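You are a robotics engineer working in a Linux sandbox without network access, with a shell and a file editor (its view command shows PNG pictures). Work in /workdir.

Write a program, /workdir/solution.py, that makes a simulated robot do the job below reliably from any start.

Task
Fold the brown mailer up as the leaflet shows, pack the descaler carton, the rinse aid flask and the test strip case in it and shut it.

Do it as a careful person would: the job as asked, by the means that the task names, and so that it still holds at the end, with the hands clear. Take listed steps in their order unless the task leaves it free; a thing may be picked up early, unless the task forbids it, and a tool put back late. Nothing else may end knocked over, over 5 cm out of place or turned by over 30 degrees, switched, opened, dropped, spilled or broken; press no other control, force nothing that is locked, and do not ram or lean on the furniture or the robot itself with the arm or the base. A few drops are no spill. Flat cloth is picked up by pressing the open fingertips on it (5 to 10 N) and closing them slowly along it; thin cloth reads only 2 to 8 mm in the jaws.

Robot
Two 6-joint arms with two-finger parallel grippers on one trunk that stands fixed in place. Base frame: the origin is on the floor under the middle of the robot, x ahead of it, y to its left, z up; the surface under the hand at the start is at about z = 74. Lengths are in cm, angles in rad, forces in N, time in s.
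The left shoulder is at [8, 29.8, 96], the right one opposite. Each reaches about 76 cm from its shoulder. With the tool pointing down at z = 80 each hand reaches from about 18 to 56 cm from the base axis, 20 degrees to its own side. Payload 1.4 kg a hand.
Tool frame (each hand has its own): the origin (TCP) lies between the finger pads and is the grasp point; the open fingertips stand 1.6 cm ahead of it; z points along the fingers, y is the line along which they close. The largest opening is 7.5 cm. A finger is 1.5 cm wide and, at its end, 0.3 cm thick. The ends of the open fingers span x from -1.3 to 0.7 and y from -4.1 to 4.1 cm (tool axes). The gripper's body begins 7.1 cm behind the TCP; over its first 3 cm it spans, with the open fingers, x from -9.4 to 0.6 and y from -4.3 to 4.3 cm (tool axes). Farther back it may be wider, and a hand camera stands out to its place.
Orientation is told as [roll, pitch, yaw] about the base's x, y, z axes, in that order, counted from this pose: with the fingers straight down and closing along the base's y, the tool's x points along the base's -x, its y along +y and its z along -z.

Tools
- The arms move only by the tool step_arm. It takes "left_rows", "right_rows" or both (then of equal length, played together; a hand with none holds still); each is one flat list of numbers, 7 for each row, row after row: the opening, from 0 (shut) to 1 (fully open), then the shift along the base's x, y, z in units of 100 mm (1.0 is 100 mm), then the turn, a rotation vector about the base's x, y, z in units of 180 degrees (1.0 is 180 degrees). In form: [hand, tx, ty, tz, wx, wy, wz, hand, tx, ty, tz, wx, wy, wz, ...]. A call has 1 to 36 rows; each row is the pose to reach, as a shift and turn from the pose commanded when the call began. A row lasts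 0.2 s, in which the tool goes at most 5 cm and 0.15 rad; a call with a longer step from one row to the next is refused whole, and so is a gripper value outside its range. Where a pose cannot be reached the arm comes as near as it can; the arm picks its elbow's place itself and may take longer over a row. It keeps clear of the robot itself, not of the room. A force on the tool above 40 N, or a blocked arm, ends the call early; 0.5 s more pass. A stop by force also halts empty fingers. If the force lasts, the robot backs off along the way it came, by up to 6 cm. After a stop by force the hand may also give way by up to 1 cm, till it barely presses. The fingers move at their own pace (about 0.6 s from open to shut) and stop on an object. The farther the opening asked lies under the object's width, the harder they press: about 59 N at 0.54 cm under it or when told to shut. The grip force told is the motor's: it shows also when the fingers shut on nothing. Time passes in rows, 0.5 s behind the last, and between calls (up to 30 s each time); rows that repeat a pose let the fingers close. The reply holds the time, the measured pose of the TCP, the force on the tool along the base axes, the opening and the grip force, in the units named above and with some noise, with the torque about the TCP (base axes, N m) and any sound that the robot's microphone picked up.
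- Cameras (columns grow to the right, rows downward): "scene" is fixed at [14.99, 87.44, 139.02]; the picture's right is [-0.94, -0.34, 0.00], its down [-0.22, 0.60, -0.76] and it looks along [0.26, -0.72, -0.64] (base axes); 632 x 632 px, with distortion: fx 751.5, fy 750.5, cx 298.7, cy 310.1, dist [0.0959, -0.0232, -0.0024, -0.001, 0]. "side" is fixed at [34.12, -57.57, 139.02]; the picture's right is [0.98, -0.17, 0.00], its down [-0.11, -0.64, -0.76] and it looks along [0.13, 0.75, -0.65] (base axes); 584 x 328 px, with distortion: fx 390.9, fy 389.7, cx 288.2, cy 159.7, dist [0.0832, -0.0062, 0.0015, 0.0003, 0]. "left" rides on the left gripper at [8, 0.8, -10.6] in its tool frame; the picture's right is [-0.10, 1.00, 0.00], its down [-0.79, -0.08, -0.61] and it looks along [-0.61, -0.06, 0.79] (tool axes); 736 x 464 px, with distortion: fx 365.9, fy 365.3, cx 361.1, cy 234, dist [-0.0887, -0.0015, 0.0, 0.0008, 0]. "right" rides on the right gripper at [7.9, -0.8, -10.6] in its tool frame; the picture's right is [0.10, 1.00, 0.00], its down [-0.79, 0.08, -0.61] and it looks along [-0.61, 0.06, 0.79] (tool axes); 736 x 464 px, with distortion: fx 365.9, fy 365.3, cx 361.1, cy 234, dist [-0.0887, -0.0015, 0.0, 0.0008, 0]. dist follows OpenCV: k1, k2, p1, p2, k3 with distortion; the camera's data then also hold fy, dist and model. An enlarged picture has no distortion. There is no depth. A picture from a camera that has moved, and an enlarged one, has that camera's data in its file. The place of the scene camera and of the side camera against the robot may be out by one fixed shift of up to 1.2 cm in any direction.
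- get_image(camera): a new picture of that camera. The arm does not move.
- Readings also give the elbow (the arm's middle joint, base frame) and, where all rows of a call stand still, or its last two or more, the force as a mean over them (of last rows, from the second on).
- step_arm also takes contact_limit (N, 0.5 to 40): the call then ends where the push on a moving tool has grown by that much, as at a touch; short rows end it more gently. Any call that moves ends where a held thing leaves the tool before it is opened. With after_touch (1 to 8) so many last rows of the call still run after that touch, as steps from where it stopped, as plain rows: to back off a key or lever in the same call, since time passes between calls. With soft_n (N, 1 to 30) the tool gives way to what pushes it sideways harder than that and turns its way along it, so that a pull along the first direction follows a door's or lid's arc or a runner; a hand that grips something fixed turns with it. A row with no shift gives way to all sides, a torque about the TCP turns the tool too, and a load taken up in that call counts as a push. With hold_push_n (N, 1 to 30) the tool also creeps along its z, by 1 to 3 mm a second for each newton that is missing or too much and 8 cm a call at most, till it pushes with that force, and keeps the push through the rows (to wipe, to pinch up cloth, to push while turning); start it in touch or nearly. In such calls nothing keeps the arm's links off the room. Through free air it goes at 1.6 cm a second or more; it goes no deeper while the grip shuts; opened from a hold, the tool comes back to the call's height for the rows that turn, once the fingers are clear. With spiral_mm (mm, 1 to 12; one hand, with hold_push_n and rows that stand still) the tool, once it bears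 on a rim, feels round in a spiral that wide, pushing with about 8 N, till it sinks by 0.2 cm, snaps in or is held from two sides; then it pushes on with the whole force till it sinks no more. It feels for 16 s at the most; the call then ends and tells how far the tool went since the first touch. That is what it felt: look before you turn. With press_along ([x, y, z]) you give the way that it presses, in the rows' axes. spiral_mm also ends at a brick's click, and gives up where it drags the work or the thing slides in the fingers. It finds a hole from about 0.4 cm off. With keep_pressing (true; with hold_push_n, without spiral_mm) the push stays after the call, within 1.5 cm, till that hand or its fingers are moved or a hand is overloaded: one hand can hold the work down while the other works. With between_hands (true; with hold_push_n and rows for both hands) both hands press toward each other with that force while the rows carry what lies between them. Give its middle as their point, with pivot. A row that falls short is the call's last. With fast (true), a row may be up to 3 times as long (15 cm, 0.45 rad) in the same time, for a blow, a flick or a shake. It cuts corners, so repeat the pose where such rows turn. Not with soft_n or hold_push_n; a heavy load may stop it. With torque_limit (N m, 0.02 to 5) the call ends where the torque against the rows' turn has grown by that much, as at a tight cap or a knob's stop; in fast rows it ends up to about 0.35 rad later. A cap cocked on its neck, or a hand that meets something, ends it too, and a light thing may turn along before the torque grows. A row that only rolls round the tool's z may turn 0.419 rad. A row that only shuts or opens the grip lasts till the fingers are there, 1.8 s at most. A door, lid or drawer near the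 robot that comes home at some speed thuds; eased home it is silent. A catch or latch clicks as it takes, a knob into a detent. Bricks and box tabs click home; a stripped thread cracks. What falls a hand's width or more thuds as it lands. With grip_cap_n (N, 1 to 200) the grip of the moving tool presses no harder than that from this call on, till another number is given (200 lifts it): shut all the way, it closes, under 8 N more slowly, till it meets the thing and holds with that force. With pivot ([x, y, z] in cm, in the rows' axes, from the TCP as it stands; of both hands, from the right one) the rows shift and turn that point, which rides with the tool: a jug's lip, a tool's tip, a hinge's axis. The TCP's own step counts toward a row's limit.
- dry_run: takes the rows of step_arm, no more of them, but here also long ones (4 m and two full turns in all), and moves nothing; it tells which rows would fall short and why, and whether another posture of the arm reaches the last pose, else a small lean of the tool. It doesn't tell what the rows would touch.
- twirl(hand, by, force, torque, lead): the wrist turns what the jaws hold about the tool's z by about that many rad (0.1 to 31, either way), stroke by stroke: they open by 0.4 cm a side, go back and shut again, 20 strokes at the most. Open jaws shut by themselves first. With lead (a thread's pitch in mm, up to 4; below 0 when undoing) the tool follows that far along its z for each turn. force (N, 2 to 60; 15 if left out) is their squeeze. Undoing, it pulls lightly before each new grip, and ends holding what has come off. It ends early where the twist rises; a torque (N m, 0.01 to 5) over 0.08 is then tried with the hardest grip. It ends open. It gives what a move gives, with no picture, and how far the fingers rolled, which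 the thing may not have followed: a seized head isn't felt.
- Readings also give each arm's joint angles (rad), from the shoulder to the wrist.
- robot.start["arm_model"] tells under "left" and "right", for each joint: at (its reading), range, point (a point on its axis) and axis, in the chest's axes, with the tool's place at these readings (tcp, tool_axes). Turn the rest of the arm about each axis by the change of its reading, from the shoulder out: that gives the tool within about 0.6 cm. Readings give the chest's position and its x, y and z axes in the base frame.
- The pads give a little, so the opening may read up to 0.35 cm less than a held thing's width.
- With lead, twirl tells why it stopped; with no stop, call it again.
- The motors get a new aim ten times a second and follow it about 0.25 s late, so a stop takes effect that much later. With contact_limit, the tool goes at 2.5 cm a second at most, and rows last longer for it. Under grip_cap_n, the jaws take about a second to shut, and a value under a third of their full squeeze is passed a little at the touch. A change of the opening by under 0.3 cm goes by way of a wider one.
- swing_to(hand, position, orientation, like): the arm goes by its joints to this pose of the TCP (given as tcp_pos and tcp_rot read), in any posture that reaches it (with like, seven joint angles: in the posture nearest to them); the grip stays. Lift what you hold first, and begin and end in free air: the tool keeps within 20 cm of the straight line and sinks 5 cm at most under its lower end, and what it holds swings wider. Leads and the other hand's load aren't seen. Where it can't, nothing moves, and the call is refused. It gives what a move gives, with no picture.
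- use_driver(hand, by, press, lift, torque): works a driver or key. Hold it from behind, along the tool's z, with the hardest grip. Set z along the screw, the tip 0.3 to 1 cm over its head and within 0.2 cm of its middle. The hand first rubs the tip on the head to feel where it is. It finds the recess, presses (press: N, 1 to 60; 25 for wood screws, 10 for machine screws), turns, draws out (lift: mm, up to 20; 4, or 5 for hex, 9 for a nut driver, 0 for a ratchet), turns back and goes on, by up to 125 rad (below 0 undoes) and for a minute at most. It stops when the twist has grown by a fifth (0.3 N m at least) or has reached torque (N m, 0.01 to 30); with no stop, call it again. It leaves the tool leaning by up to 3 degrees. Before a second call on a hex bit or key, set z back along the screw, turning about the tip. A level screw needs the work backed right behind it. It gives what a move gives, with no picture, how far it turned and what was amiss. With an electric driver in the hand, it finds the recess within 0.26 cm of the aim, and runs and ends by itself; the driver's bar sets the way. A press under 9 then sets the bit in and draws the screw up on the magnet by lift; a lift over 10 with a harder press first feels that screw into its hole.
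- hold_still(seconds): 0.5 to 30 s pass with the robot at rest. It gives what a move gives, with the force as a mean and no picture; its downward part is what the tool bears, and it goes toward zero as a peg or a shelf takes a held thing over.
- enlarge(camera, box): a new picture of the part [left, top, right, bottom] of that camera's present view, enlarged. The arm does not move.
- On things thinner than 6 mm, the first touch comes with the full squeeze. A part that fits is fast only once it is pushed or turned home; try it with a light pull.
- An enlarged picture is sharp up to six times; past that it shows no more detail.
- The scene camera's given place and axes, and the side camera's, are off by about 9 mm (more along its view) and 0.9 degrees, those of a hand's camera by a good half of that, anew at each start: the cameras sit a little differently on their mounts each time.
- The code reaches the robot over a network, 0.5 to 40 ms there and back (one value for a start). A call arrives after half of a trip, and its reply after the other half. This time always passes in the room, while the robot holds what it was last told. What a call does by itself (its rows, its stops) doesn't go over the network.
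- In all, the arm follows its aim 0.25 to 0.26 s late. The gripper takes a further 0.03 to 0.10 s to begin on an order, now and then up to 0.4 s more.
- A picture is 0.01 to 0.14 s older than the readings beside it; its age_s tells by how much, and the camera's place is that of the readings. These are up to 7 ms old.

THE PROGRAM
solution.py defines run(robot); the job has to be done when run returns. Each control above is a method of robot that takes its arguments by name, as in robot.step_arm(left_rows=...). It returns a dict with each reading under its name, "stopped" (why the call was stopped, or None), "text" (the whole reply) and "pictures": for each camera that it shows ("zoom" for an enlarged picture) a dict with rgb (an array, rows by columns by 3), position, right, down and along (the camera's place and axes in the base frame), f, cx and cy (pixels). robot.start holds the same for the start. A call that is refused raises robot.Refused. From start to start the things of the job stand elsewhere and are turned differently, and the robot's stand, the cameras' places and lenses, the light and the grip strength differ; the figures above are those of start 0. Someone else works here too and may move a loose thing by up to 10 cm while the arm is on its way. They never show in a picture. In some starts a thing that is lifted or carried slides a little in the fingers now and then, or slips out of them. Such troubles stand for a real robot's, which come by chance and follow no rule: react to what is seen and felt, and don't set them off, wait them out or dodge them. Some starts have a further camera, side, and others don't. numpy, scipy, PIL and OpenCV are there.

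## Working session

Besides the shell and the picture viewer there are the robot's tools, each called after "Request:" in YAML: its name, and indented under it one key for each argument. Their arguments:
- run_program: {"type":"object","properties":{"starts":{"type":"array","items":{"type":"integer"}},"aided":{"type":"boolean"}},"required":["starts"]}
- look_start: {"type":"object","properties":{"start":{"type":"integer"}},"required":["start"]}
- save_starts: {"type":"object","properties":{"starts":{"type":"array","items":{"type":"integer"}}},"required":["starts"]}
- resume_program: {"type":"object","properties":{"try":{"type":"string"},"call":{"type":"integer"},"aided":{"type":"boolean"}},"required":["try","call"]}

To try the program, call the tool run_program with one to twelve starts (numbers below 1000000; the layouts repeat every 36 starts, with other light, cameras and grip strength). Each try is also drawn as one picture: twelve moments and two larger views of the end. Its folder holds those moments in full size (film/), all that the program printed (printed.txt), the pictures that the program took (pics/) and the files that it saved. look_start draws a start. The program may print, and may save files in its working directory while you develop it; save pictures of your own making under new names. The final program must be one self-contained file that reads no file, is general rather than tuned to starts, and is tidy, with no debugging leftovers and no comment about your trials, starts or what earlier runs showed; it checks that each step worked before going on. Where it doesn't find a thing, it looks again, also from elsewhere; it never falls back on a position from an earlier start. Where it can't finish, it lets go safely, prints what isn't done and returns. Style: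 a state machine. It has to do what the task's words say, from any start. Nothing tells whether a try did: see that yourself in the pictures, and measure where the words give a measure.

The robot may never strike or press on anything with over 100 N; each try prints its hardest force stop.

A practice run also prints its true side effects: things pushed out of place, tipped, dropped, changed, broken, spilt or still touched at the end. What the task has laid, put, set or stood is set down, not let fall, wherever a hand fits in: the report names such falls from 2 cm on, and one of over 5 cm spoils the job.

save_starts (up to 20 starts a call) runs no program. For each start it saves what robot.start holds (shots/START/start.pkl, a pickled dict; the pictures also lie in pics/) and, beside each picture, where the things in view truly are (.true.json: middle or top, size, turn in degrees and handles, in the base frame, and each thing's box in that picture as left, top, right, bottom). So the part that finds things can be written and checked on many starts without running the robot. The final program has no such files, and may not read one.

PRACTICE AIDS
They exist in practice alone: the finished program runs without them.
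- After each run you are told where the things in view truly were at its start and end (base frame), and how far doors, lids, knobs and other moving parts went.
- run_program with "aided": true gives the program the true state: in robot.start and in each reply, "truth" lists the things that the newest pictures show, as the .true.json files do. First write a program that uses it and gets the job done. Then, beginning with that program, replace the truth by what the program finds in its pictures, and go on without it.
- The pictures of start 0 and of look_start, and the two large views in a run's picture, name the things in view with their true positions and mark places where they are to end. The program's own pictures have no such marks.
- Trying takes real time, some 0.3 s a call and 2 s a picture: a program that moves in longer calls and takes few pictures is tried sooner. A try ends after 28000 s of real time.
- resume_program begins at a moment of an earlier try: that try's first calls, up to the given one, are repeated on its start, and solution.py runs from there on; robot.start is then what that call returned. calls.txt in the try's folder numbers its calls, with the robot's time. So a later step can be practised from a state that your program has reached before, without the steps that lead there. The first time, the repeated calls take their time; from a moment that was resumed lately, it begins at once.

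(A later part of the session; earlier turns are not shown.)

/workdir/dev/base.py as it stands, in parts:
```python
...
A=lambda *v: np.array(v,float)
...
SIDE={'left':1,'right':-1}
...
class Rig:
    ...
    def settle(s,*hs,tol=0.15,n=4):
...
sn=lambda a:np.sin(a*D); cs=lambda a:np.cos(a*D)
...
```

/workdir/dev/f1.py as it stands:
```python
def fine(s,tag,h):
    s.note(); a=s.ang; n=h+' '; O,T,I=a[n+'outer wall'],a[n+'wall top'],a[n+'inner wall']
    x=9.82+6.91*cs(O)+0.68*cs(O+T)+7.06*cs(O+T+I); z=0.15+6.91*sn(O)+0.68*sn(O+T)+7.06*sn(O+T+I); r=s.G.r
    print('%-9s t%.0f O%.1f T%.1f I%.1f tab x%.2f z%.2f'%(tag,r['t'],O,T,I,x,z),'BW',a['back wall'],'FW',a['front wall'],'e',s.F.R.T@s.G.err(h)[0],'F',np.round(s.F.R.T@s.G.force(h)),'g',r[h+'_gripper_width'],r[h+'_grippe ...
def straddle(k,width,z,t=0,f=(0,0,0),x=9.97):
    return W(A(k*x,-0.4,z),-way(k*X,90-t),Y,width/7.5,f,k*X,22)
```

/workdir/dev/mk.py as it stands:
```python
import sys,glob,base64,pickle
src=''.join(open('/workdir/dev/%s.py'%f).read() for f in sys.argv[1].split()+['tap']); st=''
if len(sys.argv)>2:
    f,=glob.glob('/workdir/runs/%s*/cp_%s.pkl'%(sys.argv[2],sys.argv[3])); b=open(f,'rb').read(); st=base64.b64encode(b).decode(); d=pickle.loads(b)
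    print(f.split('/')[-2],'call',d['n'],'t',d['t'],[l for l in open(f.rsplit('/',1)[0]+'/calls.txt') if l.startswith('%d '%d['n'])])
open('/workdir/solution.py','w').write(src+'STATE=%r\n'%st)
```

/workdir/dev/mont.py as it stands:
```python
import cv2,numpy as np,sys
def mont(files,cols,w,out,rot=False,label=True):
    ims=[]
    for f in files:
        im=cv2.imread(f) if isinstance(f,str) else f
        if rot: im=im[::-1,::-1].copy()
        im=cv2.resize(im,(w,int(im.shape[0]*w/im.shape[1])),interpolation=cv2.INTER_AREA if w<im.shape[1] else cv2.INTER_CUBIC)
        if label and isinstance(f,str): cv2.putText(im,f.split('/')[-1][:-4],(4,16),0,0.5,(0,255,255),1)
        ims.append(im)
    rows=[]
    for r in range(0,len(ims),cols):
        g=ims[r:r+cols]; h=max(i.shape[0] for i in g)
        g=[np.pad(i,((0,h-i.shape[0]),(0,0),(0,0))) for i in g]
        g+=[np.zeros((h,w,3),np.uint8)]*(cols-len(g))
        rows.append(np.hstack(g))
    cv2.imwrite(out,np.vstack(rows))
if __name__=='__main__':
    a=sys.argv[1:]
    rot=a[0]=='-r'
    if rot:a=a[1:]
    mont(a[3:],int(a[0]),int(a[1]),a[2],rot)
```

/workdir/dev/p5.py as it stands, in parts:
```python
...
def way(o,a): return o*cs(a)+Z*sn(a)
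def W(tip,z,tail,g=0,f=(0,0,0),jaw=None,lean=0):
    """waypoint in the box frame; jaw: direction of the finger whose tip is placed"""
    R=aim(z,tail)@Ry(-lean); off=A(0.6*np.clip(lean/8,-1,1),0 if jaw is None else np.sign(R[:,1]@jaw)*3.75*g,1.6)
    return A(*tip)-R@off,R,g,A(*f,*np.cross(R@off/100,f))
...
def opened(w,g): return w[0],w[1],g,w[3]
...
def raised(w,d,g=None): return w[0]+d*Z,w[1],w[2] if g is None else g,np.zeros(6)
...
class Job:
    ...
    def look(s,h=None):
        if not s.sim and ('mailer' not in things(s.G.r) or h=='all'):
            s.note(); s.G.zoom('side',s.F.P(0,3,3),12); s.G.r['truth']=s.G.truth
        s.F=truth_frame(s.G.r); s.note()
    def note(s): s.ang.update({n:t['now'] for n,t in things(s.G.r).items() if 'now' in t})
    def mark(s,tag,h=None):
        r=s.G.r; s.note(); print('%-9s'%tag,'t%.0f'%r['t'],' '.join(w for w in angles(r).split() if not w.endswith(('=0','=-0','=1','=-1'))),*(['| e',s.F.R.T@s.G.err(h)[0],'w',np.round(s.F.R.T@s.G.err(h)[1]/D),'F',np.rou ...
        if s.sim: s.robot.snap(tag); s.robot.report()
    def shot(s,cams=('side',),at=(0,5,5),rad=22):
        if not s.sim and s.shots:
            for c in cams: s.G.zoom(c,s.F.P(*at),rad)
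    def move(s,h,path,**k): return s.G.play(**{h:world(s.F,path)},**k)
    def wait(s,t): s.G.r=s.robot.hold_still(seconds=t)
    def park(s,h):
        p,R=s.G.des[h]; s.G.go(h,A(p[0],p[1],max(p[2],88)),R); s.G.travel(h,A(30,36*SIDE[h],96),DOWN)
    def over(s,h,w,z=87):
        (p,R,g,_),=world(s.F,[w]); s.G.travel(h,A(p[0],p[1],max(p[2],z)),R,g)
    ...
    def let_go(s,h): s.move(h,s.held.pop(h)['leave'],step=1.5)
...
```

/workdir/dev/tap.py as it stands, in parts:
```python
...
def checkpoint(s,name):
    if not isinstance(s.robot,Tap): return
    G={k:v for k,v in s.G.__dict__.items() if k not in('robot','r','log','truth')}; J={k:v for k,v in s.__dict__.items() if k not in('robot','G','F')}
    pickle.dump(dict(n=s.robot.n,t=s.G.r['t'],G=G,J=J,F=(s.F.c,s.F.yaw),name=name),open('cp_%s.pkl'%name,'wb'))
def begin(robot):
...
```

```bash
cd /workdir; cat >> dev/f1.py <<'E'
def notch(k,t,width,push=0,z=3.9,inward=2):
    o=k*X; p,R,g,_=W(A(k*9.97,-0.4,z),-way(o,90-t),Y,width/7.5,jaw=o,lean=22); f=-push*Z-inward*o
    return p,R,g,A(*f,*np.cross((A(k*9.4,-0.4,7)-p)/100,f))
E
cat > dev/e20.py <<'E'
def work(s):
    k=1; h='right'; s.note()
    s.move(h,[notch(k,48,2.9,0,5.0)],step=1); fine(s,'notch',h)
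    s.move(h,[opened(notch(k,48,2.6,6,4.6),0)],kw=dict(grip_cap_n=14),hold=2); fine(s,'closing',h)
    for F in (14,22,28): s.move(h,[opened(notch(k,48,2.6,F,4.4),0)],step=1,hold=1); fine(s,'press %d'%F,h)
    for t in (40,30,22):
        wd=3.1*sn(t)+0.98*cs(t); s.move(h,[opened(notch(k,t,wd,24,4.1,inward=1),0)],step=1); fine(s,'swing %d'%t,h)
    s.wait(10); fine(s,'held',h); checkpoint(s,'pressed'); s.shot(at=(5,0,4),rad=12)
    s.move(h,[straddle(k,2.3,3.6,5)],kw=dict(grip_cap_n=200),hold=1); fine(s,'upright',h)
    s.move(h,[straddle(k,2.3,2.5)],hold=1); fine(s,'deep',h); checkpoint(s,'deep')
    s.move(h,[opened(straddle(k,1.0,2.5),0)],hold=2,kw=dict(grip_cap_n=12)); fine(s,'shut',h)
    for F,z in ((10,2.3),(18,1.8)): s.move(h,[opened(straddle(k,1.0,z,f=(0,0,-F)),0)],step=0.5,hold=1); fine(s,'push%d'%F,h)
    s.move(h,[opened(straddle(k,1.0,2.0),0)]); s.move(h,[straddle(k,1.5,2.0)],hold=3,kw=dict(grip_cap_n=200)); fine(s,'open',h)
    s.move(h,[straddle(k,3,2.0,x=11),raised(straddle(k,3,2.0,x=11),9)],hold=3); fine(s,'left',h); checkpoint(s,'side1')
def run(robot): work(begin(robot))
E
sim/run dev/mk.py "base p5 f1 e20" 029 home
```

```text
029_start20 call 264 t 514.6 ['264 514.6 s step_arm\n']
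```

Request:
resume_program:
  try: "029_start20"
  call: 264
  aided: true

```text
start 20: the program ran to its end; ended at 546 s after 19 calls; force stops 0; side effects: kit box left back ear is still touched; picture: runs/034_start20/film.png
truly, at the start (base frame, cm): brown mailer middle [41.6, -2.1, 74.1], turned -83.0 degrees; descaler carton middle [42.7, -38.3, 74.9], turned -108.0 degrees; brown mailer inside top [42.0, -2.0, 74.3], turned -83.0 degrees; rinse aid flask middle [62.6, 20.5, 75.0], turned 138.0 degrees; test strip case middle [63.7, -33.5, 74.8], turned 97.0 degrees; brown mailer right front ear middle [34.5, -15.0, 74.1], turned to -0.0 degrees (shut 90.0, open 0.0); brown mailer front wall middle [32.9, -3.2, 74.1], turned to -0.0 degrees (shut 90.0, open 0.0); brown mailer right outer wall middle [43.3, -15.3, 74.1], turned to -0.0 degrees (shut 90.0, open 0.0); brown mailer right wall top middle [43.7, -19.0, 74.1], turned to 0.0 degrees (shut 90.0, open 0.0); brown mailer right inner wall middle [44.2, -22.7, 74.1], turned to 0.0 degrees (shut 90.0, open 0.0); brown mailer right back ear middle [51.7, -12.8, 74.1], turned to 0.0 degrees (shut 90.0, open 0.0); brown mailer left inner wall middle [39.1, 18.6, 74.1], turned to 0.0 degrees (shut 90.0, open 0.0); cream pot middle [63.3, 61.0, 77.1], turned 90.0 degrees; brown mailer left front ear middle [31.5, 8.6, 74.1], turned to -0.0 degrees (shut 90.0, open 0.0); brown mailer back wall middle [50.4, -1.0, 74.1], turned to -0.0 degrees (shut 90.0, open 0.0); brown mailer left wall top middle [39.5, 14.9, 74.1], turned to 0.0 degrees (shut 90.0, open 0.0)
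truly, at the end (base frame, cm): brown mailer middle [39.0, -0.4, 74.2], turned -85.0 degrees; descaler carton middle [42.7, -38.3, 74.9], turned -108.0 degrees; brown mailer inside top [39.4, -0.4, 74.3], turned -85.0 degrees; rinse aid flask middle [62.6, 20.5, 75.0], turned 138.0 degrees; test strip case middle [63.7, -33.5, 74.8], turned 97.0 degrees; brown mailer left back ear middle [41.1, 9.5, 77.4], turned to 84.8 degrees (shut 90.0, open 0.0); brown mailer right wall top middle [39.9, -9.9, 81.2], turned to 72.8 degrees (shut 90.0, open 0.0); brown mailer left front ear middle [34.8, 8.7, 77.7], turned to 90.4 degrees (shut 90.0, open 0.0); brown mailer left outer wall middle [37.8, 12.8, 74.2], turned to 0.6 degrees (shut 90.0, open 0.0); brown mailer right inner wall middle [39.6, -6.7, 79.6], turned to 47.7 degrees (shut 90.0, open 0.0); brown mailer right front ear middle [36.6, -10.2, 77.7], turned to 89.5 degrees (shut 90.0, open 0.0); brown mailer right outer wall middle [39.9, -10.2, 77.7], turned to 89.4 degrees (shut 90.0, open 0.0); brown mailer left lid wing middle [48.4, 8.8, 84.1], turned to 100.6 degrees (shut 90.0, open 0.0); brown mailer left wall top middle [37.4, 16.6, 74.2], turned to -0.2 degrees (shut 90.0, open 0.0); brown mailer right back ear middle [42.8, -9.6, 77.5], turned to 89.5 degrees (shut 90.0, open 0.0); brown mailer back wall middle [44.3, 0.1, 77.6], turned to 91.1 degrees (shut 90.0, open 0.0)
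truly, parts that move: brown mailer right front ear turns from 90 (shut) to 0 (open) degrees: -0 at the start, -0 to 90.5 on the way, 89.5 at the end; brown mailer front wall turns from 90 (shut) to 0 (open) degrees: -0 at the start, -0 to 85.6 on the way, 84.3 at the end; brown mailer right outer wall turns from 90 (shut) to 0 (open) degrees: -0 at the start, -0 to 90.4 on the way, 89.4 at the end; brown mailer right wall top turns from 90 (shut) to 0 (open) degrees: 0 at the start, 0 to 97.9 on the way, 72.8 at the end; brown mailer right inner wall turns from 90 (shut) to 0 (open) degrees: 0 at the start, 0 to 91.6 on the way, 47.7 at the end; brown mailer right back ear turns from 90 (shut) to 0 (open) degrees: 0 at the start, 0 to 90 on the way, 89.5 at the end; brown mailer left inner wall turns from 90 (shut) to 0 (open) degrees: 0 at the start, 0 to 0 on the way, 0 at the end; brown mailer left front ear turns from 90 (shut) to 0 (open) degrees: -0 at the start, -0 to 90.4 on the way, 90.4 at the end
resumed home 514.6 514.6
notch     t516 O90.3 T41.7 I40.7 tab x2.33 z8.46 BW 91.5 FW 83.7 e [ 0.26 -0.24 -0.74] F [2. 0. 3.] g 2.89 1.2
closing   t518 O90.4 T54.2 I49.8 tab x2.38 z5.70 BW 91.5 FW 83.7 e [ 0.18 -0.19 -0.93] F [ 3.  0. 12.] g 1.99 13.9
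press 14  t519 O90.4 T54.7 I50.0 tab x2.40 z5.61 BW 91.5 FW 83.7 e [ 0.13 -0.05 -0.93] F [ 4. -2. 22.] g 1.96 13.0
press 22  t520 O90.3 T55.1 I50.1 tab x2.42 z5.56 BW 91.5 FW 83.7 e [ 0.01  0.46 -0.31] F [ 4. -0. 25.] g 1.97 12.4
press 28  t521 O90.3 T56.0 I50.1 tab x2.45 z5.44 BW 91.5 FW 83.7 e [-0.03  0.54 -0.17] F [ 2. -1. 28.] g 1.98 13.8
swing 40  t522 O90.3 T92.0 I48.9 tab x4.68 z1.53 BW 91.1 FW 83.7 e [-0.02  0.16 -0.43] F [ 2. -0. 21.] g 1.92 11.2
swing 30  t523 O90.3 T93.7 I55.1 tab x5.48 z0.95 BW 91.1 FW 83.7 e [ 0.06  0.22 -0.37] F [ 0.  0. 21.] g 1.92 10.8
swing 22  t524 O90.0 T95.4 I64.9 tab x6.76 z0.35 BW 91.1 FW 83.7 e [ 0.12  0.25 -0.  ] F [-3.  2. 15.] g 1.94 9.7
held      t534 O89.2 T97.9 I63.9 tab x6.94 z0.30 BW 91.1 FW 83.7 e [-0.06  0.25  0.21] F [-2.  1. 16.] g 1.8 11.6
upright   t536 O89.2 T96.3 I66.0 tab x7.00 z0.30 BW 91.1 FW 85.6 e [0.02 0.63 0.58] F [-0. -2. -2.] g 2.32 2.4
deep      t537 O89.2 T96.3 I66.0 tab x7.00 z0.30 BW 91.1 FW 85.6 e [-0.08  0.47 -0.36] F [ 3. -4.  4.] g 2.33 2.8
shut      t538 O89.2 T94.8 I68.1 tab x7.07 z0.29 BW 91.1 FW 85.1 e [ 0.38  0.34 -0.4 ] F [-1. -0.  2.] g 2.23 11.8
push10    t540 O89.2 T94.6 I68.3 tab x7.07 z0.30 BW 91.1 FW 85.1 e [ 0.38  0.48 -0.41] F [-1. -2. 16.] g 2.22 10.8
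push18    t541 O89.2 T94.5 I68.5 tab x7.08 z0.29 BW 91.1 FW 85.1 e [ 0.37  0.58 -0.43] F [ 1. -4. 24.] g 2.29 14.8
open      t544 O89.9 T77.7 I91.6 tab x7.85 z0.27 BW 91.1 FW 84.3 e [ 0.18  0.32 -0.68] F [ 3. -1.  2.] g 1.72 24.4
left      t546 O89.4 T72.8 I47.7 tab x3.12 z3.75 BW 91.1 FW 84.3 e [ 0.04  0.04 -0.25] F [ 1.  0. -1.] g 3.04 0.1
```

```bash
cd /workdir; cat > dev/e20.py <<'E'
def work(s):
    k=1; h='right'; s.note()
    s.move(h,[notch(k,38,3.0,0,5.0)],step=1); fine(s,'notch',h)
    s.move(h,[opened(notch(k,38,2.6,6,4.6),0)],kw=dict(grip_cap_n=14),hold=2); fine(s,'closing',h)
    for F in (14,22): s.move(h,[opened(notch(k,38,2.6,F,4.4),0)],step=1,hold=1); fine(s,'press %d'%F,h)
    for t in (32,26):
        wd=3.1*sn(t)+0.98*cs(t); s.move(h,[opened(notch(k,t,wd,24,4.1,inward=1),0)],step=1); fine(s,'swing %d'%t,h)
    s.wait(10); fine(s,'held',h); checkpoint(s,'pressed')
    s.move(h,[straddle(k,2.6,3.6,5)],kw=dict(grip_cap_n=200),hold=1); fine(s,'upright',h)
    s.move(h,[straddle(k,2.8,2.0)],hold=1); fine(s,'deep',h); checkpoint(s,'deep')
    s.move(h,[straddle(k,0.95,2.0)],hold=2); fine(s,'0.95',h); s.wait(1); fine(s,'wait',h)
    s.move(h,[opened(straddle(k,1.0,2.0),0)],hold=2,kw=dict(grip_cap_n=25)); fine(s,'shut',h)
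    s.move(h,[straddle(k,1.05,2.0)],hold=3,kw=dict(grip_cap_n=200)); fine(s,'1.05',h)
    s.move(h,[straddle(k,1.5,2.0)],hold=3); fine(s,'open',h)
    s.move(h,[straddle(k,3,2.0,x=11),raised(straddle(k,3,2.0,x=11),9)],hold=3); fine(s,'left',h); checkpoint(s,'side1'); s.shot(at=(5,0,4),rad=12)
def run(robot): work(begin(robot))
E
sim/run dev/mk.py "base p5 f1 e20" 029 home
```

```text
029_start20 call 264 t 514.6 ['264 514.6 s step_arm\n']
```

Request:
resume_program:
  try: "029_start20"
  call: 264
  aided: true

```text
start 20: the program ran to its end; ended at 546 s after 17 calls; force stops 0; side effects: kit box left back ear is still touched; picture: runs/035_start20/film.png
truly, at the start (base frame, cm): brown mailer middle [41.6, -2.1, 74.1], turned -83.0 degrees; descaler carton middle [42.7, -38.3, 74.9], turned -108.0 degrees; brown mailer inside top [42.0, -2.0, 74.3], turned -83.0 degrees; rinse aid flask middle [62.6, 20.5, 75.0], turned 138.0 degrees; test strip case middle [63.7, -33.5, 74.8], turned 97.0 degrees; brown mailer right front ear middle [34.5, -15.0, 74.1], turned to -0.0 degrees (shut 90.0, open 0.0); brown mailer front wall middle [32.9, -3.2, 74.1], turned to -0.0 degrees (shut 90.0, open 0.0); brown mailer right outer wall middle [43.3, -15.3, 74.1], turned to -0.0 degrees (shut 90.0, open 0.0); brown mailer right wall top middle [43.7, -19.0, 74.1], turned to 0.0 degrees (shut 90.0, open 0.0); brown mailer right inner wall middle [44.2, -22.7, 74.1], turned to 0.0 degrees (shut 90.0, open 0.0); brown mailer right back ear middle [51.7, -12.8, 74.1], turned to 0.0 degrees (shut 90.0, open 0.0); brown mailer left inner wall middle [39.1, 18.6, 74.1], turned to 0.0 degrees (shut 90.0, open 0.0); cream pot middle [63.3, 61.0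, 77.1], turned 90.0 degrees; brown mailer left front ear middle [31.5, 8.6, 74.1], turned to -0.0 degrees (shut 90.0, open 0.0); brown mailer back wall middle [50.4, -1.0, 74.1], turned to -0.0 degrees (shut 90.0, open 0.0); brown mailer left wall top middle [39.5, 14.9, 74.1], turned to 0.0 degrees (shut 90.0, open 0.0)
truly, at the end (base frame, cm): brown mailer middle [38.7, -0.3, 74.1], turned -86.0 degrees; descaler carton middle [42.7, -38.3, 74.9], turned -108.0 degrees; brown mailer inside top [39.1, -0.2, 74.3], turned -86.0 degrees; rinse aid flask middle [62.6, 20.5, 75.0], turned 138.0 degrees; test strip case middle [63.7, -33.5, 74.8], turned 97.0 degrees; brown mailer left back ear middle [41.0, 9.6, 77.4], turned to 86.0 degrees (shut 90.0, open 0.0); brown mailer right wall top middle [39.3, -9.8, 81.2], turned to 69.3 degrees (shut 90.0, open 0.0); brown mailer left front ear middle [34.8, 9.0, 77.7], turned to 90.3 degrees (shut 90.0, open 0.0); brown mailer left outer wall middle [37.8, 13.0, 74.2], turned to 0.2 degrees (shut 90.0, open 0.0); brown mailer right inner wall middle [39.3, -9.4, 77.9], turned to 109.4 degrees (shut 90.0, open 0.0); brown mailer left lid wing middle [48.4, 8.6, 84.1], turned to 100.6 degrees (shut 90.0, open 0.0); brown mailer right outer wall middle [39.4, -10.1, 77.6], turned to 89.9 degrees (shut 90.0, open 0.0); brown mailer right front ear middle [36.0, -10.0, 77.7], turned to 89.6 degrees (shut 90.0, open 0.0); brown mailer left wall top middle [37.6, 16.8, 74.2], turned to -0.2 degrees (shut 90.0, open 0.0); brown mailer right back ear middle [42.3, -9.6, 77.4], turned to 89.5 degrees (shut 90.0, open 0.0); brown mailer back wall middle [44.0, 0.1, 77.6], turned to 91.1 degrees (shut 90.0, open 0.0)
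truly, parts that move: brown mailer right front ear turns from 90 (shut) to 0 (open) degrees: -0 at the start, -0 to 90.6 on the way, 89.6 at the end; brown mailer front wall turns from 90 (shut) to 0 (open) degrees: -0 at the start, -0 to 85.4 on the way, 85.3 at the end; brown mailer right outer wall turns from 90 (shut) to 0 (open) degrees: -0 at the start, -0 to 90.4 on the way, 89.9 at the end; brown mailer right wall top turns from 90 (shut) to 0 (open) degrees: 0 at the start, 0 to 97.6 on the way, 69.3 at the end; brown mailer right inner wall turns from 90 (shut) to 0 (open) degrees: 0 at the start, 0 to 113 on the way, 109.4 at the end; brown mailer right back ear turns from 90 (shut) to 0 (open) degrees: 0 at the start, 0 to 90.4 on the way, 89.5 at the end; brown mailer left inner wall turns from 90 (shut) to 0 (open) degrees: 0 at the start, 0 to 0 on the way, 0 at the end; brown mailer left front ear turns from 90 (shut) to 0 (open) degrees: -0 at the start, -0 to 90.4 on the way, 90.3 at the end
resumed home 514.6 514.6
notch     t516 O90.3 T48.4 I46.1 tab x2.24 z6.92 BW 91.4 FW 83.7 e [ 0.37 -0.15 -0.73] F [ 2. -0.  4.] g 3.0 2.6
closing   t517 O90.4 T55.0 I56.0 tab x2.64 z4.87 BW 91.4 FW 83.7 e [ 0.22 -0.14 -0.89] F [ 5. -2. 14.] g 2.24 10.4
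press 14  t518 O90.2 T70.7 I69.5 tab x4.65 z1.84 BW 91.2 FW 83.7 e [ 0.06  0.1  -0.29] F [ 1. -1. 15.] g 2.09 13.6
press 22  t520 O89.7 T81.4 I61.0 tab x4.85 z1.59 BW 91.1 FW 83.7 e [-0.1   0.46  0.12] F [ 2.  0. 20.] g 2.11 13.4
swing 32  t521 O89.1 T92.3 I56.4 tab x5.49 z1.07 BW 91.1 FW 83.7 e [-0.04  0.26 -0.25] F [ 1.  0. 19.] g 2.03 9.5
swing 26  t522 O89.1 T93.3 I64.7 tab x6.50 z0.53 BW 91.1 FW 83.7 e [0.01 0.21 0.03] F [-2.  2. 16.] g 2.02 9.0
held      t532 O89.2 T97.6 I63.2 tab x6.83 z0.34 BW 91.1 FW 83.7 e [-0.13  0.27  0.27] F [-3.  2. 16.] g 1.93 12.9
upright   t535 O89.2 T95.5 I61.3 tab x6.37 z0.55 BW 91.1 FW 85.4 e [0.15 0.54 0.26] F [-0. -2.  1.] g 2.57 0.9
deep      t536 O89.2 T95.7 I64.8 tab x6.79 z0.38 BW 91.1 FW 85.3 e [ 0.18  0.22 -0.16] F [ 1. -3.  2.] g 2.78 0.7
  !! 537.8 stopped in row 3 (right hand): the held thing left the tool; the commanded pose is now the measured one
0.95      t538 O89.9 T69.3 I109.5 tab x9.04 z0.24 BW 91.1 FW 85.3 e [0. 0. 0.] F [ 0.  1. -1.] g 1.29 0.2
wait      t539 O89.9 T69.2 I109.6 tab x9.04 z0.24 BW 91.1 FW 85.3 e [0.03 0.02 0.  ] F [ 0.  0. -0.] g 1.0 3.4
shut      t540 O90.1 T66.9 I113.0 tab x9.18 z0.27 BW 91.1 FW 85.3 e [ 0.02 -0.03 -0.16] F [-2. -0.  5.] g 0.87 24.5
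1.05      t542 O89.9 T69.4 I109.4 tab x9.04 z0.24 BW 91.1 FW 85.3 e [-0.04 -0.13 -0.11] F [-0. -1.  2.] g 1.61 0.0
open      t544 O89.9 T69.3 I109.5 tab x9.04 z0.24 BW 91.1 FW 85.3 e [-0.06 -0.12 -0.09] F [ 0. -1.  1.] g 1.52 0.0
left      t546 O89.9 T69.3 I109.4 tab x9.02 z0.24 BW 91.1 FW 85.3 e [-0.28  0.05 -0.36] F [ 0. -1. -0.] g 3.03 0.0
```

```bash
cd /workdir
cat > dev/e21.py <<'E'
def work(s):
    k=1; h='right'; s.look('all'); fine(s,'start',h)
    w=lambda z,f=0:W(A(9.4,-0.4,z),-Z,X,0,-f*Z)
    s.over(h,w(11),88); s.move(h,[w(8)],hold=1,free=True); s.G.settle(h); s.move(h,[w(7.4,3)],step=0.4,hold=1); fine(s,'touch',h)
    for F in (8,14,20,26,32): s.move(h,[w(7.3,F)],hold=1); fine(s,'press%d'%F,h)
    print(s.G.r['text']); s.wait(10); fine(s,'held',h)
    s.move(h,[w(7.3),w(12)],hold=1); fine(s,'left',h); s.let_go('left'); s.park('left'); s.park(h); s.look('all'); fine(s,'free',h); s.mark('end'); s.shot(at=(5,0,4),rad=12); checkpoint(s,'side1')
def run(robot): work(begin(robot))
E
sim/run dev/mk.py "base p5 f1 e21" 035 side1
```

```text
035_start20 call 279 t 545.9 ['279 545.9 s step_arm\n']
```

Request:
resume_program:
  try: "035_start20"
  call: 279
  aided: true

```text
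start 20: the program ran to its end; ended at 585 s after 25 calls; force stops 0; side effects: none; picture: runs/036_start20/film.png
truly, at the start (base frame, cm): brown mailer middle [41.6, -2.1, 74.1], turned -83.0 degrees; descaler carton middle [42.7, -38.3, 74.9], turned -108.0 degrees; brown mailer inside top [42.0, -2.0, 74.3], turned -83.0 degrees; rinse aid flask middle [62.6, 20.5, 75.0], turned 138.0 degrees; test strip case middle [63.7, -33.5, 74.8], turned 97.0 degrees; brown mailer right front ear middle [34.5, -15.0, 74.1], turned to -0.0 degrees (shut 90.0, open 0.0); brown mailer front wall middle [32.9, -3.2, 74.1], turned to -0.0 degrees (shut 90.0, open 0.0); brown mailer right outer wall middle [43.3, -15.3, 74.1], turned to -0.0 degrees (shut 90.0, open 0.0); brown mailer right wall top middle [43.7, -19.0, 74.1], turned to 0.0 degrees (shut 90.0, open 0.0); brown mailer right inner wall middle [44.2, -22.7, 74.1], turned to 0.0 degrees (shut 90.0, open 0.0); brown mailer right back ear middle [51.7, -12.8, 74.1], turned to 0.0 degrees (shut 90.0, open 0.0); brown mailer left inner wall middle [39.1, 18.6, 74.1], turned to 0.0 degrees (shut 90.0, open 0.0); cream pot middle [63.3, 61.0, 77.1], turned 90.0 degrees; brown mailer left front ear middle [31.5, 8.6, 74.1], turned to -0.0 degrees (shut 90.0, open 0.0); brown mailer back wall middle [50.4, -1.0, 74.1], turned to -0.0 degrees (shut 90.0, open 0.0); brown mailer left wall top middle [39.5, 14.9, 74.1], turned to 0.0 degrees (shut 90.0, open 0.0)
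truly, at the end (base frame, cm): brown mailer middle [41.9, -1.4, 76.7], turned -84.0 degrees; descaler carton middle [42.7, -38.3, 74.9], turned -108.0 degrees; brown mailer inside top [42.3, -1.3, 76.6], turned -84.0 degrees; rinse aid flask middle [62.6, 20.5, 75.0], turned 138.0 degrees; test strip case middle [63.7, -33.5, 74.8], turned 97.0 degrees; brown mailer left inner wall middle [39.7, 19.3, 76.8], turned to 0.5 degrees (shut 90.0, open 0.0); brown mailer left wall top middle [40.1, 15.6, 76.8], turned to 0.1 degrees (shut 90.0, open 0.0); brown mailer right front ear middle [41.7, -11.0, 81.4], turned to 89.5 degrees (shut 90.0, open 0.0); brown mailer left front ear middle [39.6, 7.9, 81.4], turned to 90.3 degrees (shut 90.0, open 0.0); brown mailer left outer wall middle [40.5, 11.8, 76.8], turned to 0.2 degrees (shut 90.0, open 0.0); brown mailer right wall top middle [46.3, -10.5, 82.9], turned to 69.6 degrees (shut 90.0, open 0.0); brown mailer right outer wall middle [44.6, -11.0, 79.7], turned to 89.8 degrees (shut 90.0, open 0.0); brown mailer right inner wall middle [44.7, -10.2, 80.0], turned to 108.4 degrees (shut 90.0, open 0.0); brown mailer left back ear middle [45.1, 8.7, 78.2], turned to 85.9 degrees (shut 90.0, open 0.0); brown mailer right back ear middle [47.2, -10.4, 78.2], turned to 89.5 degrees (shut 90.0, open 0.0); brown mailer front wall middle [38.5, -1.8, 82.4], turned to 84.1 degrees (shut 90.0, open 0.0)
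truly, parts that move: brown mailer right front ear turns from 90 (shut) to 0 (open) degrees: -0 at the start, -0 to 90.6 on the way, 89.5 at the end; brown mailer front wall turns from 90 (shut) to 0 (open) degrees: -0 at the start, -0 to 85.4 on the way, 84.1 at the end; brown mailer right outer wall turns from 90 (shut) to 0 (open) degrees: -0 at the start, -0 to 90.4 on the way, 89.8 at the end; brown mailer right wall top turns from 90 (shut) to 0 (open) degrees: 0 at the start, 0 to 97.6 on the way, 69.6 at the end; brown mailer right inner wall turns from 90 (shut) to 0 (open) degrees: 0 at the start, 0 to 113 on the way, 108.4 at the end; brown mailer right back ear turns from 90 (shut) to 0 (open) degrees: 0 at the start, 0 to 90.4 on the way, 89.5 at the end; brown mailer left inner wall turns from 90 (shut) to 0 (open) degrees: 0 at the start, 0 to 0.5 on the way, 0.5 at the end; brown mailer left front ear turns from 90 (shut) to 0 (open) degrees: -0 at the start, -0 to 90.4 on the way, 90.3 at the end
resumed side1 545.9 545.9
start     t546 O89.9 T69.3 I109.4 tab x9.02 z0.24 BW 91.1 FW 85.3 e [-0.28  0.06 -0.36] F [ 0. -1. -1.] g 3.05 0.1
touch     t555 O89.9 T69.6 I108.9 tab x9.00 z0.24 BW 91.1 FW 85.3 e [-0.04  0.08 -0.11] F [ 3. -1.  8.] g 0.0 38.6
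press8    t556 O89.9 T69.7 I108.8 tab x9.00 z0.24 BW 91.1 FW 85.3 e [-0.08  0.1  -0.13] F [ 1. -1. 11.] g 0.0 38.9
press14   t557 O89.9 T69.8 I108.7 tab x9.00 z0.24 BW 91.1 FW 85.3 e [-0.04  0.14 -0.05] F [ 2. -0. 17.] g 0.0 38.8
press20   t558 O89.9 T70.0 I108.5 tab x9.00 z0.24 BW 91.1 FW 85.3 e [-0.17  0.28  0.09] F [ 2. -1. 23.] g 0.0 38.3
press26   t560 O89.9 T70.1 I108.3 tab x8.98 z0.24 BW 91.1 FW 85.3 e [-0.33  0.6   0.6 ] F [-0.  0. 27.] g 0.0 38.8
press32   t561 O89.9 T70.2 I108.2 tab x8.98 z0.23 BW 91.1 FW 85.3 e [-0.27  0.63  0.6 ] F [-1.  1. 33.] g 0.0 38.7
t: 560.7
left_tcp_pos: [40.18, 9.28, 80.26]
left_tcp_rot: [0.003, -0.417, -0.007]
left_force: [-0.2, 0.8, 0.4]
left_torque: [-0.02, 0.04, 0.01]
left_gripper_width: 0.22
left_gripper_force: 54.8
left_joint angles: [0.583, 0.506, 0.0, 1.937, 0.346, 1.798, 0.538]
left_elbow: [18.14, 21.77, 119.14]
right_tcp_pos: [38.29, -9.89, 82.06]
right_tcp_rot: [-0.024, -0.037, -1.473]
right_force: [1.4, 1.0, 32.8]
right_torque: [0.11, 0.01, -0.02]
right_gripper_width: 0.0
right_gripper_force: 38.7
right_joint angles: [0.459, 0.527, 0.0, 1.805, 0.843, 1.595, 1.934]
right_elbow: [19.74, -23.08, 118.92]
right joints allow a turn about the tool's z of: [0.0, -4.189]
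chest position: [-0.04, -0.0, 96.01]
chest axes: [[1.0, 0.0, 0.0004], [0.0, 1.0, -0.0001], [-0.0004, 0.0001, 1.0]]
held      t571 O89.8 T70.3 I107.8 tab x8.95 z0.24 BW 91.1 FW 85.3 e [-0.26  0.62  0.62] F [-0.  1. 35.] g 0.0 39.0
left      t574 O89.8 T69.7 I108.4 tab x8.95 z0.24 BW 91.0 FW 85.3 e [ 0.09 -0.27 -0.52] F [-1. -1. -2.] g 0.0 38.4
free      t585 O89.8 T69.6 I108.4 tab x8.94 z0.24 BW 91.0 FW 84.1 e [-0.41  0.05 -0.37] F [-1.  3.  1.] g 0.0 38.7
end       t585 [41.9, -1.4, 76.7] y-84.0 t28 FW=84 LBE=86 LFE=90 RBE=90 RFE=90 RIW=108 ROW=90 RWT=70
```

View /workdir/runs/036_start20/film.png

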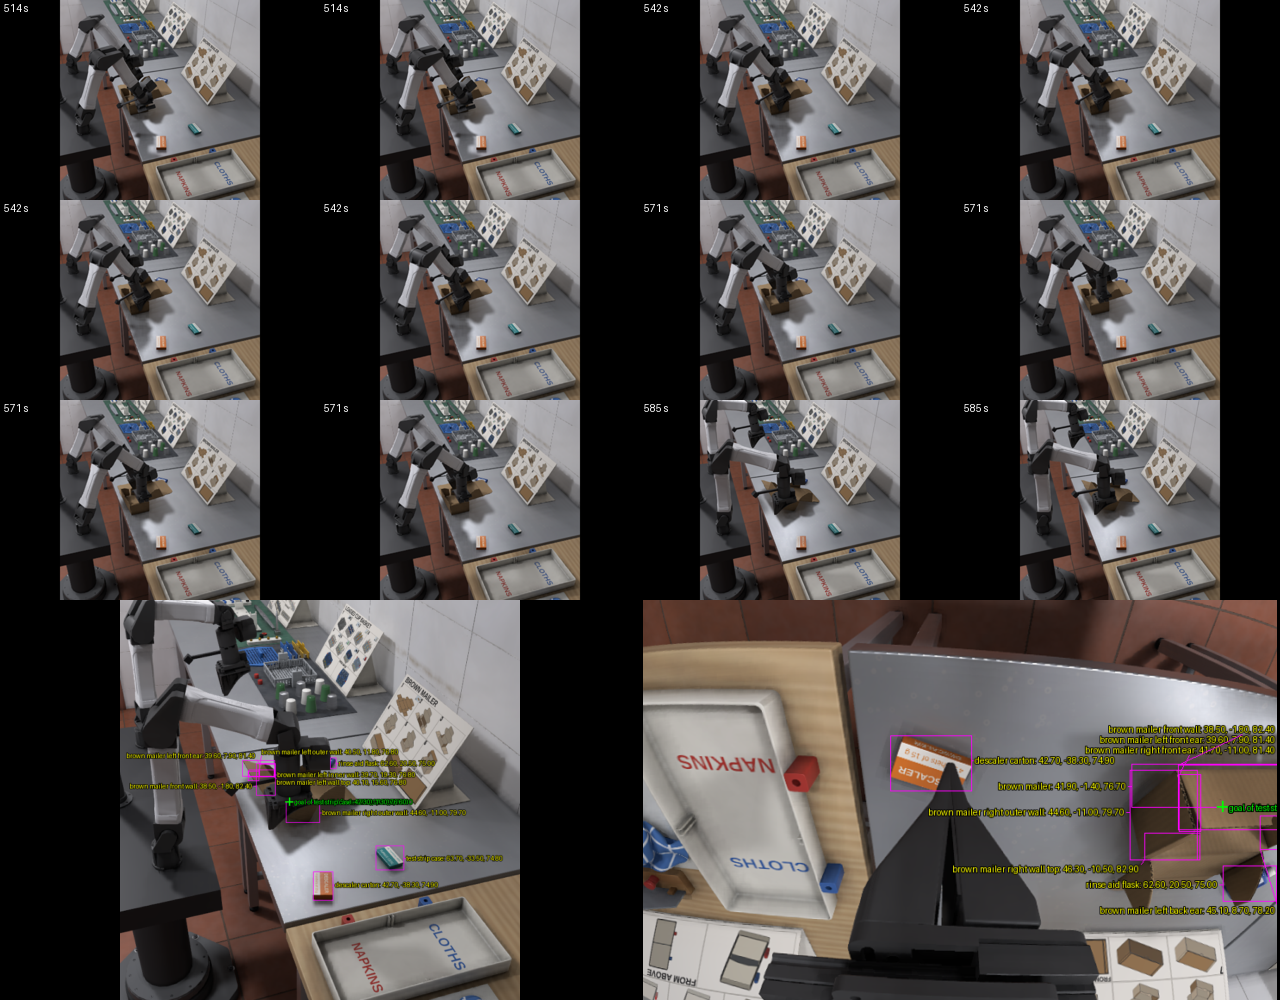

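```bash
cd /workdir; ls runs/036_start20 runs/036_start20/pics runs/035_start20/pics; tail -26 runs/036_start20/calls.txt
```

```text
runs/035_start20/pics:
331_side.json
331_side.png
332_zoom.json
332_zoom.png

runs/036_start20:
calls.txt
cp_side1.pkl
film
film.png
pics
printed.txt
solution.py

runs/036_start20/pics:
332_side.json
332_side.png
333_zoom.json
333_zoom.png
354_side.json
354_side.png
355_zoom.json
355_zoom.png
356_side.json
356_side.png
357_zoom.json
357_zoom.png
279 545.9 s step_arm
280 545.9 s get_image
281 545.9 s enlarge
282 549.2 s step_arm
283 550.4 s step_arm
284 551.3 s step_arm
285 552.2 s step_arm
286 553.1 s step_arm
287 554.0 s step_arm
288 555.1 s step_arm
289 556.3 s step_arm
290 557.4 s step_arm
291 558.5 s step_arm
292 559.6 s step_arm
293 560.7 s step_arm
294 571.2 s hold_still
295 574.0 s step_arm
296 576.9 s step_arm
297 577.6 s step_arm
298 579.9 s step_arm
299 580.7 s step_arm
300 585.2 s step_arm
301 585.2 s get_image
302 585.2 s enlarge
303 585.2 s get_image
304 585.2 s enlarge
```

```bash
cd /workdir; sim/run dev/mont.py 2 640 view/a.png runs/036_start20/pics/333_zoom.png runs/036_start20/pics/357_zoom.png
```

```text
(no output)
```

View /workdir/view/a.png

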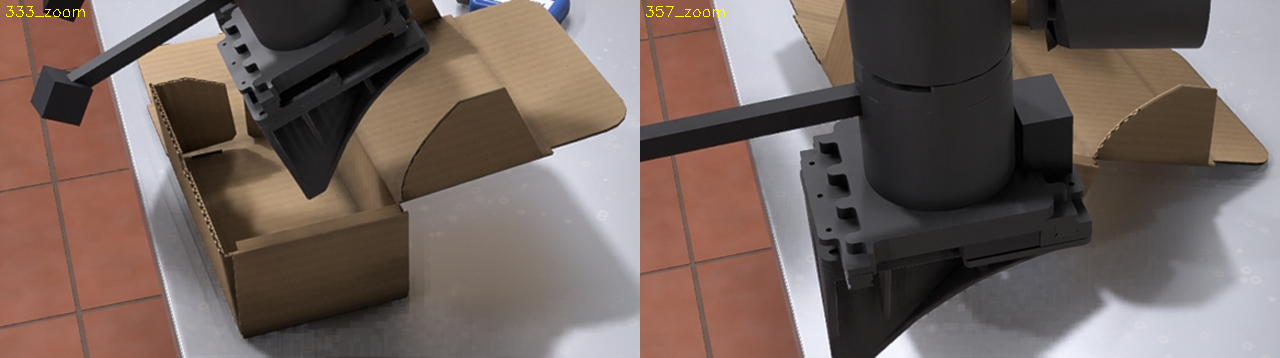

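```bash
cd /workdir; cat > dev/e21.py <<'E'
def work(s):
    k=1; h='right'; s.look('all'); fine(s,'start',h)
    s.move(h,[raised(notch(k,40,4.5,0,5.0),4),notch(k,40,4.5,0,5.0)],step=1.5,hold=1,free=True); fine(s,'notch',h)
    s.move(h,[opened(notch(k,40,2.6,6,4.8),0)],kw=dict(grip_cap_n=12),hold=2); fine(s,'closing',h)
    for F in (14,22,30): s.move(h,[opened(notch(k,40,2.6,F,4.6),0)],step=1,hold=1); fine(s,'press %d'%F,h)
    for t in (34,28,20):
        wd=2.7*sn(t)+0.98*cs(t); s.move(h,[opened(notch(k,t,wd,30,4.4,inward=1),0)],step=1); fine(s,'swing %d'%t,h)
    s.wait(6); fine(s,'held',h); s.shot(at=(9,0,6),rad=6)
    s.move(h,[notch(k,20,3.5,0,4.6)],kw=dict(grip_cap_n=200),hold=2); fine(s,'open',h)
    s.move(h,[raised(notch(k,20,3.5,0,4.6),8)],hold=1); fine(s,'left',h); s.shot(at=(9,0,6),rad=6); checkpoint(s,'side1')
def run(robot): work(begin(robot))
E
sim/run dev/mk.py "base p5 f1 e21" 035 side1
```

```text
035_start20 call 279 t 545.9 ['279 545.9 s step_arm\n']
```

Request:
resume_program:
  try: "035_start20"
  call: 279
  aided: true

```text
start 20: the program ran to its end; ended at 568 s after 17 calls; force stops 0; side effects: kit box left back ear is still touched; picture: runs/037_start20/film.png
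truly, at the start (base frame, cm): brown mailer middle [41.6, -2.1, 74.1], turned -83.0 degrees; descaler carton middle [42.7, -38.3, 74.9], turned -108.0 degrees; brown mailer inside top [42.0, -2.0, 74.3], turned -83.0 degrees; rinse aid flask middle [62.6, 20.5, 75.0], turned 138.0 degrees; test strip case middle [63.7, -33.5, 74.8], turned 97.0 degrees; brown mailer right front ear middle [34.5, -15.0, 74.1], turned to -0.0 degrees (shut 90.0, open 0.0); brown mailer front wall middle [32.9, -3.2, 74.1], turned to -0.0 degrees (shut 90.0, open 0.0); brown mailer right outer wall middle [43.3, -15.3, 74.1], turned to -0.0 degrees (shut 90.0, open 0.0); brown mailer right wall top middle [43.7, -19.0, 74.1], turned to 0.0 degrees (shut 90.0, open 0.0); brown mailer right inner wall middle [44.2, -22.7, 74.1], turned to 0.0 degrees (shut 90.0, open 0.0); brown mailer right back ear middle [51.7, -12.8, 74.1], turned to 0.0 degrees (shut 90.0, open 0.0); brown mailer left inner wall middle [39.1, 18.6, 74.1], turned to 0.0 degrees (shut 90.0, open 0.0); cream pot middle [63.3, 61.0, 77.1], turned 90.0 degrees; brown mailer left front ear middle [31.5, 8.6, 74.1], turned to -0.0 degrees (shut 90.0, open 0.0); brown mailer back wall middle [50.4, -1.0, 74.1], turned to -0.0 degrees (shut 90.0, open 0.0); brown mailer left wall top middle [39.5, 14.9, 74.1], turned to 0.0 degrees (shut 90.0, open 0.0)
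truly, at the end (base frame, cm): brown mailer middle [39.3, 0.0, 74.2], turned -85.0 degrees; descaler carton middle [42.7, -38.3, 74.9], turned -108.0 degrees; brown mailer inside top [39.7, 0.0, 74.4], turned -85.0 degrees; rinse aid flask middle [62.6, 20.5, 75.0], turned 138.0 degrees; test strip case middle [63.7, -33.5, 74.8], turned 97.0 degrees; brown mailer left back ear middle [41.4, 9.9, 77.5], turned to 85.7 degrees (shut 90.0, open 0.0); brown mailer left front ear middle [35.1, 9.2, 77.7], turned to 90.2 degrees (shut 90.0, open 0.0); brown mailer left outer wall middle [38.2, 13.3, 74.2], turned to 0.2 degrees (shut 90.0, open 0.0); brown mailer right inner wall middle [40.1, -10.7, 81.1], turned to 60.4 degrees (shut 90.0, open 0.0); brown mailer left lid wing middle [48.7, 9.0, 84.2], turned to 100.6 degrees (shut 90.0, open 0.0); brown mailer left wall top middle [37.9, 17.0, 74.3], turned to -0.1 degrees (shut 90.0, open 0.0); brown mailer right wall top middle [40.4, -14.0, 79.9], turned to 53.3 degrees (shut 90.0, open 0.0); brown mailer back wall middle [44.5, 0.4, 77.7], turned to 91.0 degrees (shut 90.0, open 0.0); brown mailer right front ear middle [36.7, -9.9, 77.7], turned to 86.7 degrees (shut 90.0, open 0.0); brown mailer right lid wing middle [50.0, -7.8, 84.3], turned to 91.9 degrees (shut 90.0, open 0.0); brown mailer right back ear middle [42.9, -9.3, 77.5], turned to 88.6 degrees (shut 90.0, open 0.0)
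truly, parts that move: brown mailer right front ear turns from 90 (shut) to 0 (open) degrees: -0 at the start, -0 to 90.4 on the way, 86.7 at the end; brown mailer front wall turns from 90 (shut) to 0 (open) degrees: -0 at the start, -0 to 84.3 on the way, 84.2 at the end; brown mailer right outer wall turns from 90 (shut) to 0 (open) degrees: -0 at the start, -0 to 90.1 on the way, 86.7 at the end; brown mailer right wall top turns from 90 (shut) to 0 (open) degrees: 0 at the start, 0 to 84.6 on the way, 53.3 at the end; brown mailer right inner wall turns from 90 (shut) to 0 (open) degrees: 0 at the start, 0 to 109.4 on the way, 60.4 at the end; brown mailer right back ear turns from 90 (shut) to 0 (open) degrees: 0 at the start, 0 to 89.7 on the way, 88.6 at the end; brown mailer left inner wall turns from 90 (shut) to 0 (open) degrees: 0 at the start, 0 to 0 on the way, 0 at the end; brown mailer left front ear turns from 90 (shut) to 0 (open) degrees: -0 at the start, -0 to 90.3 on the way, 90.2 at the end
resumed side1 545.9 545.9
start     t546 O89.9 T69.3 I109.4 tab x9.02 z0.24 BW 91.1 FW 85.3 e [-0.28  0.06 -0.36] F [ 0. -1. -1.] g 3.05 0.1
notch     t549 O90.1 T57.6 I64.1 tab x3.23 z3.70 BW 91.1 FW 85.3 e [ 0.21 -0.1  -0.15] F [ 1. -0.  3.] g 4.53 0.5
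closing   t550 O86.8 T46.1 I96.2 tab x5.12 z2.21 BW 91.1 FW 85.3 e [0.1  0.8  0.75] F [ 0. -0.  3.] g 2.81 2.0
press 14  t551 O87.1 T47.8 I96.7 tab x5.30 z2.00 BW 91.1 FW 85.3 e [-0.03  0.8   0.7 ] F [-1.  0. 12.] g 2.68 9.9
press 22  t552 O87.2 T55.2 I91.2 tab x5.43 z1.78 BW 91.1 FW 85.3 e [-0.11  1.24  1.15] F [-2.  1. 20.] g 2.76 13.5
press 30  t553 O87.3 T58.6 I88.2 tab x5.44 z1.71 BW 91.2 FW 85.3 e [-0.16  1.52  1.65] F [-5.  3. 24.] g 2.79 14.9
swing 34  t554 O88.2 T78.2 I74.0 tab x5.89 z1.08 BW 91.2 FW 85.3 e [-0.03  1.32  1.28] F [-4.  3. 17.] g 2.7 10.8
swing 28  t555 O88.7 T81.8 I77.1 tab x6.62 z0.64 BW 91.0 FW 85.3 e [-0.45  2.12  1.97] F [-6.  3. 16.] g 2.66 7.9
swing 20  t557 O89.1 T84.6 I82.3 tab x7.54 z0.28 BW 91.0 FW 84.3 e [-0.95  3.94  3.38] F [-6.  3.  9.] g 2.36 8.8
held      t563 O89.1 T84.0 I83.1 tab x7.57 z0.28 BW 91.0 FW 84.3 e [-0.96  3.87  3.35] F [-5.  3. 10.] g 2.32 7.3
open      t566 O86.7 T61.0 I72.9 tab x4.28 z2.82 BW 91.0 FW 84.2 e [-0.    0.86  0.16] F [-0.  1. -1.] g 3.49 1.0
left      t568 O86.7 T53.3 I60.4 tab x3.08 z5.02 BW 91.0 FW 84.2 e [-0.05 -0.21 -0.35] F [-0. -1. -2.] g 3.49 0.0
```

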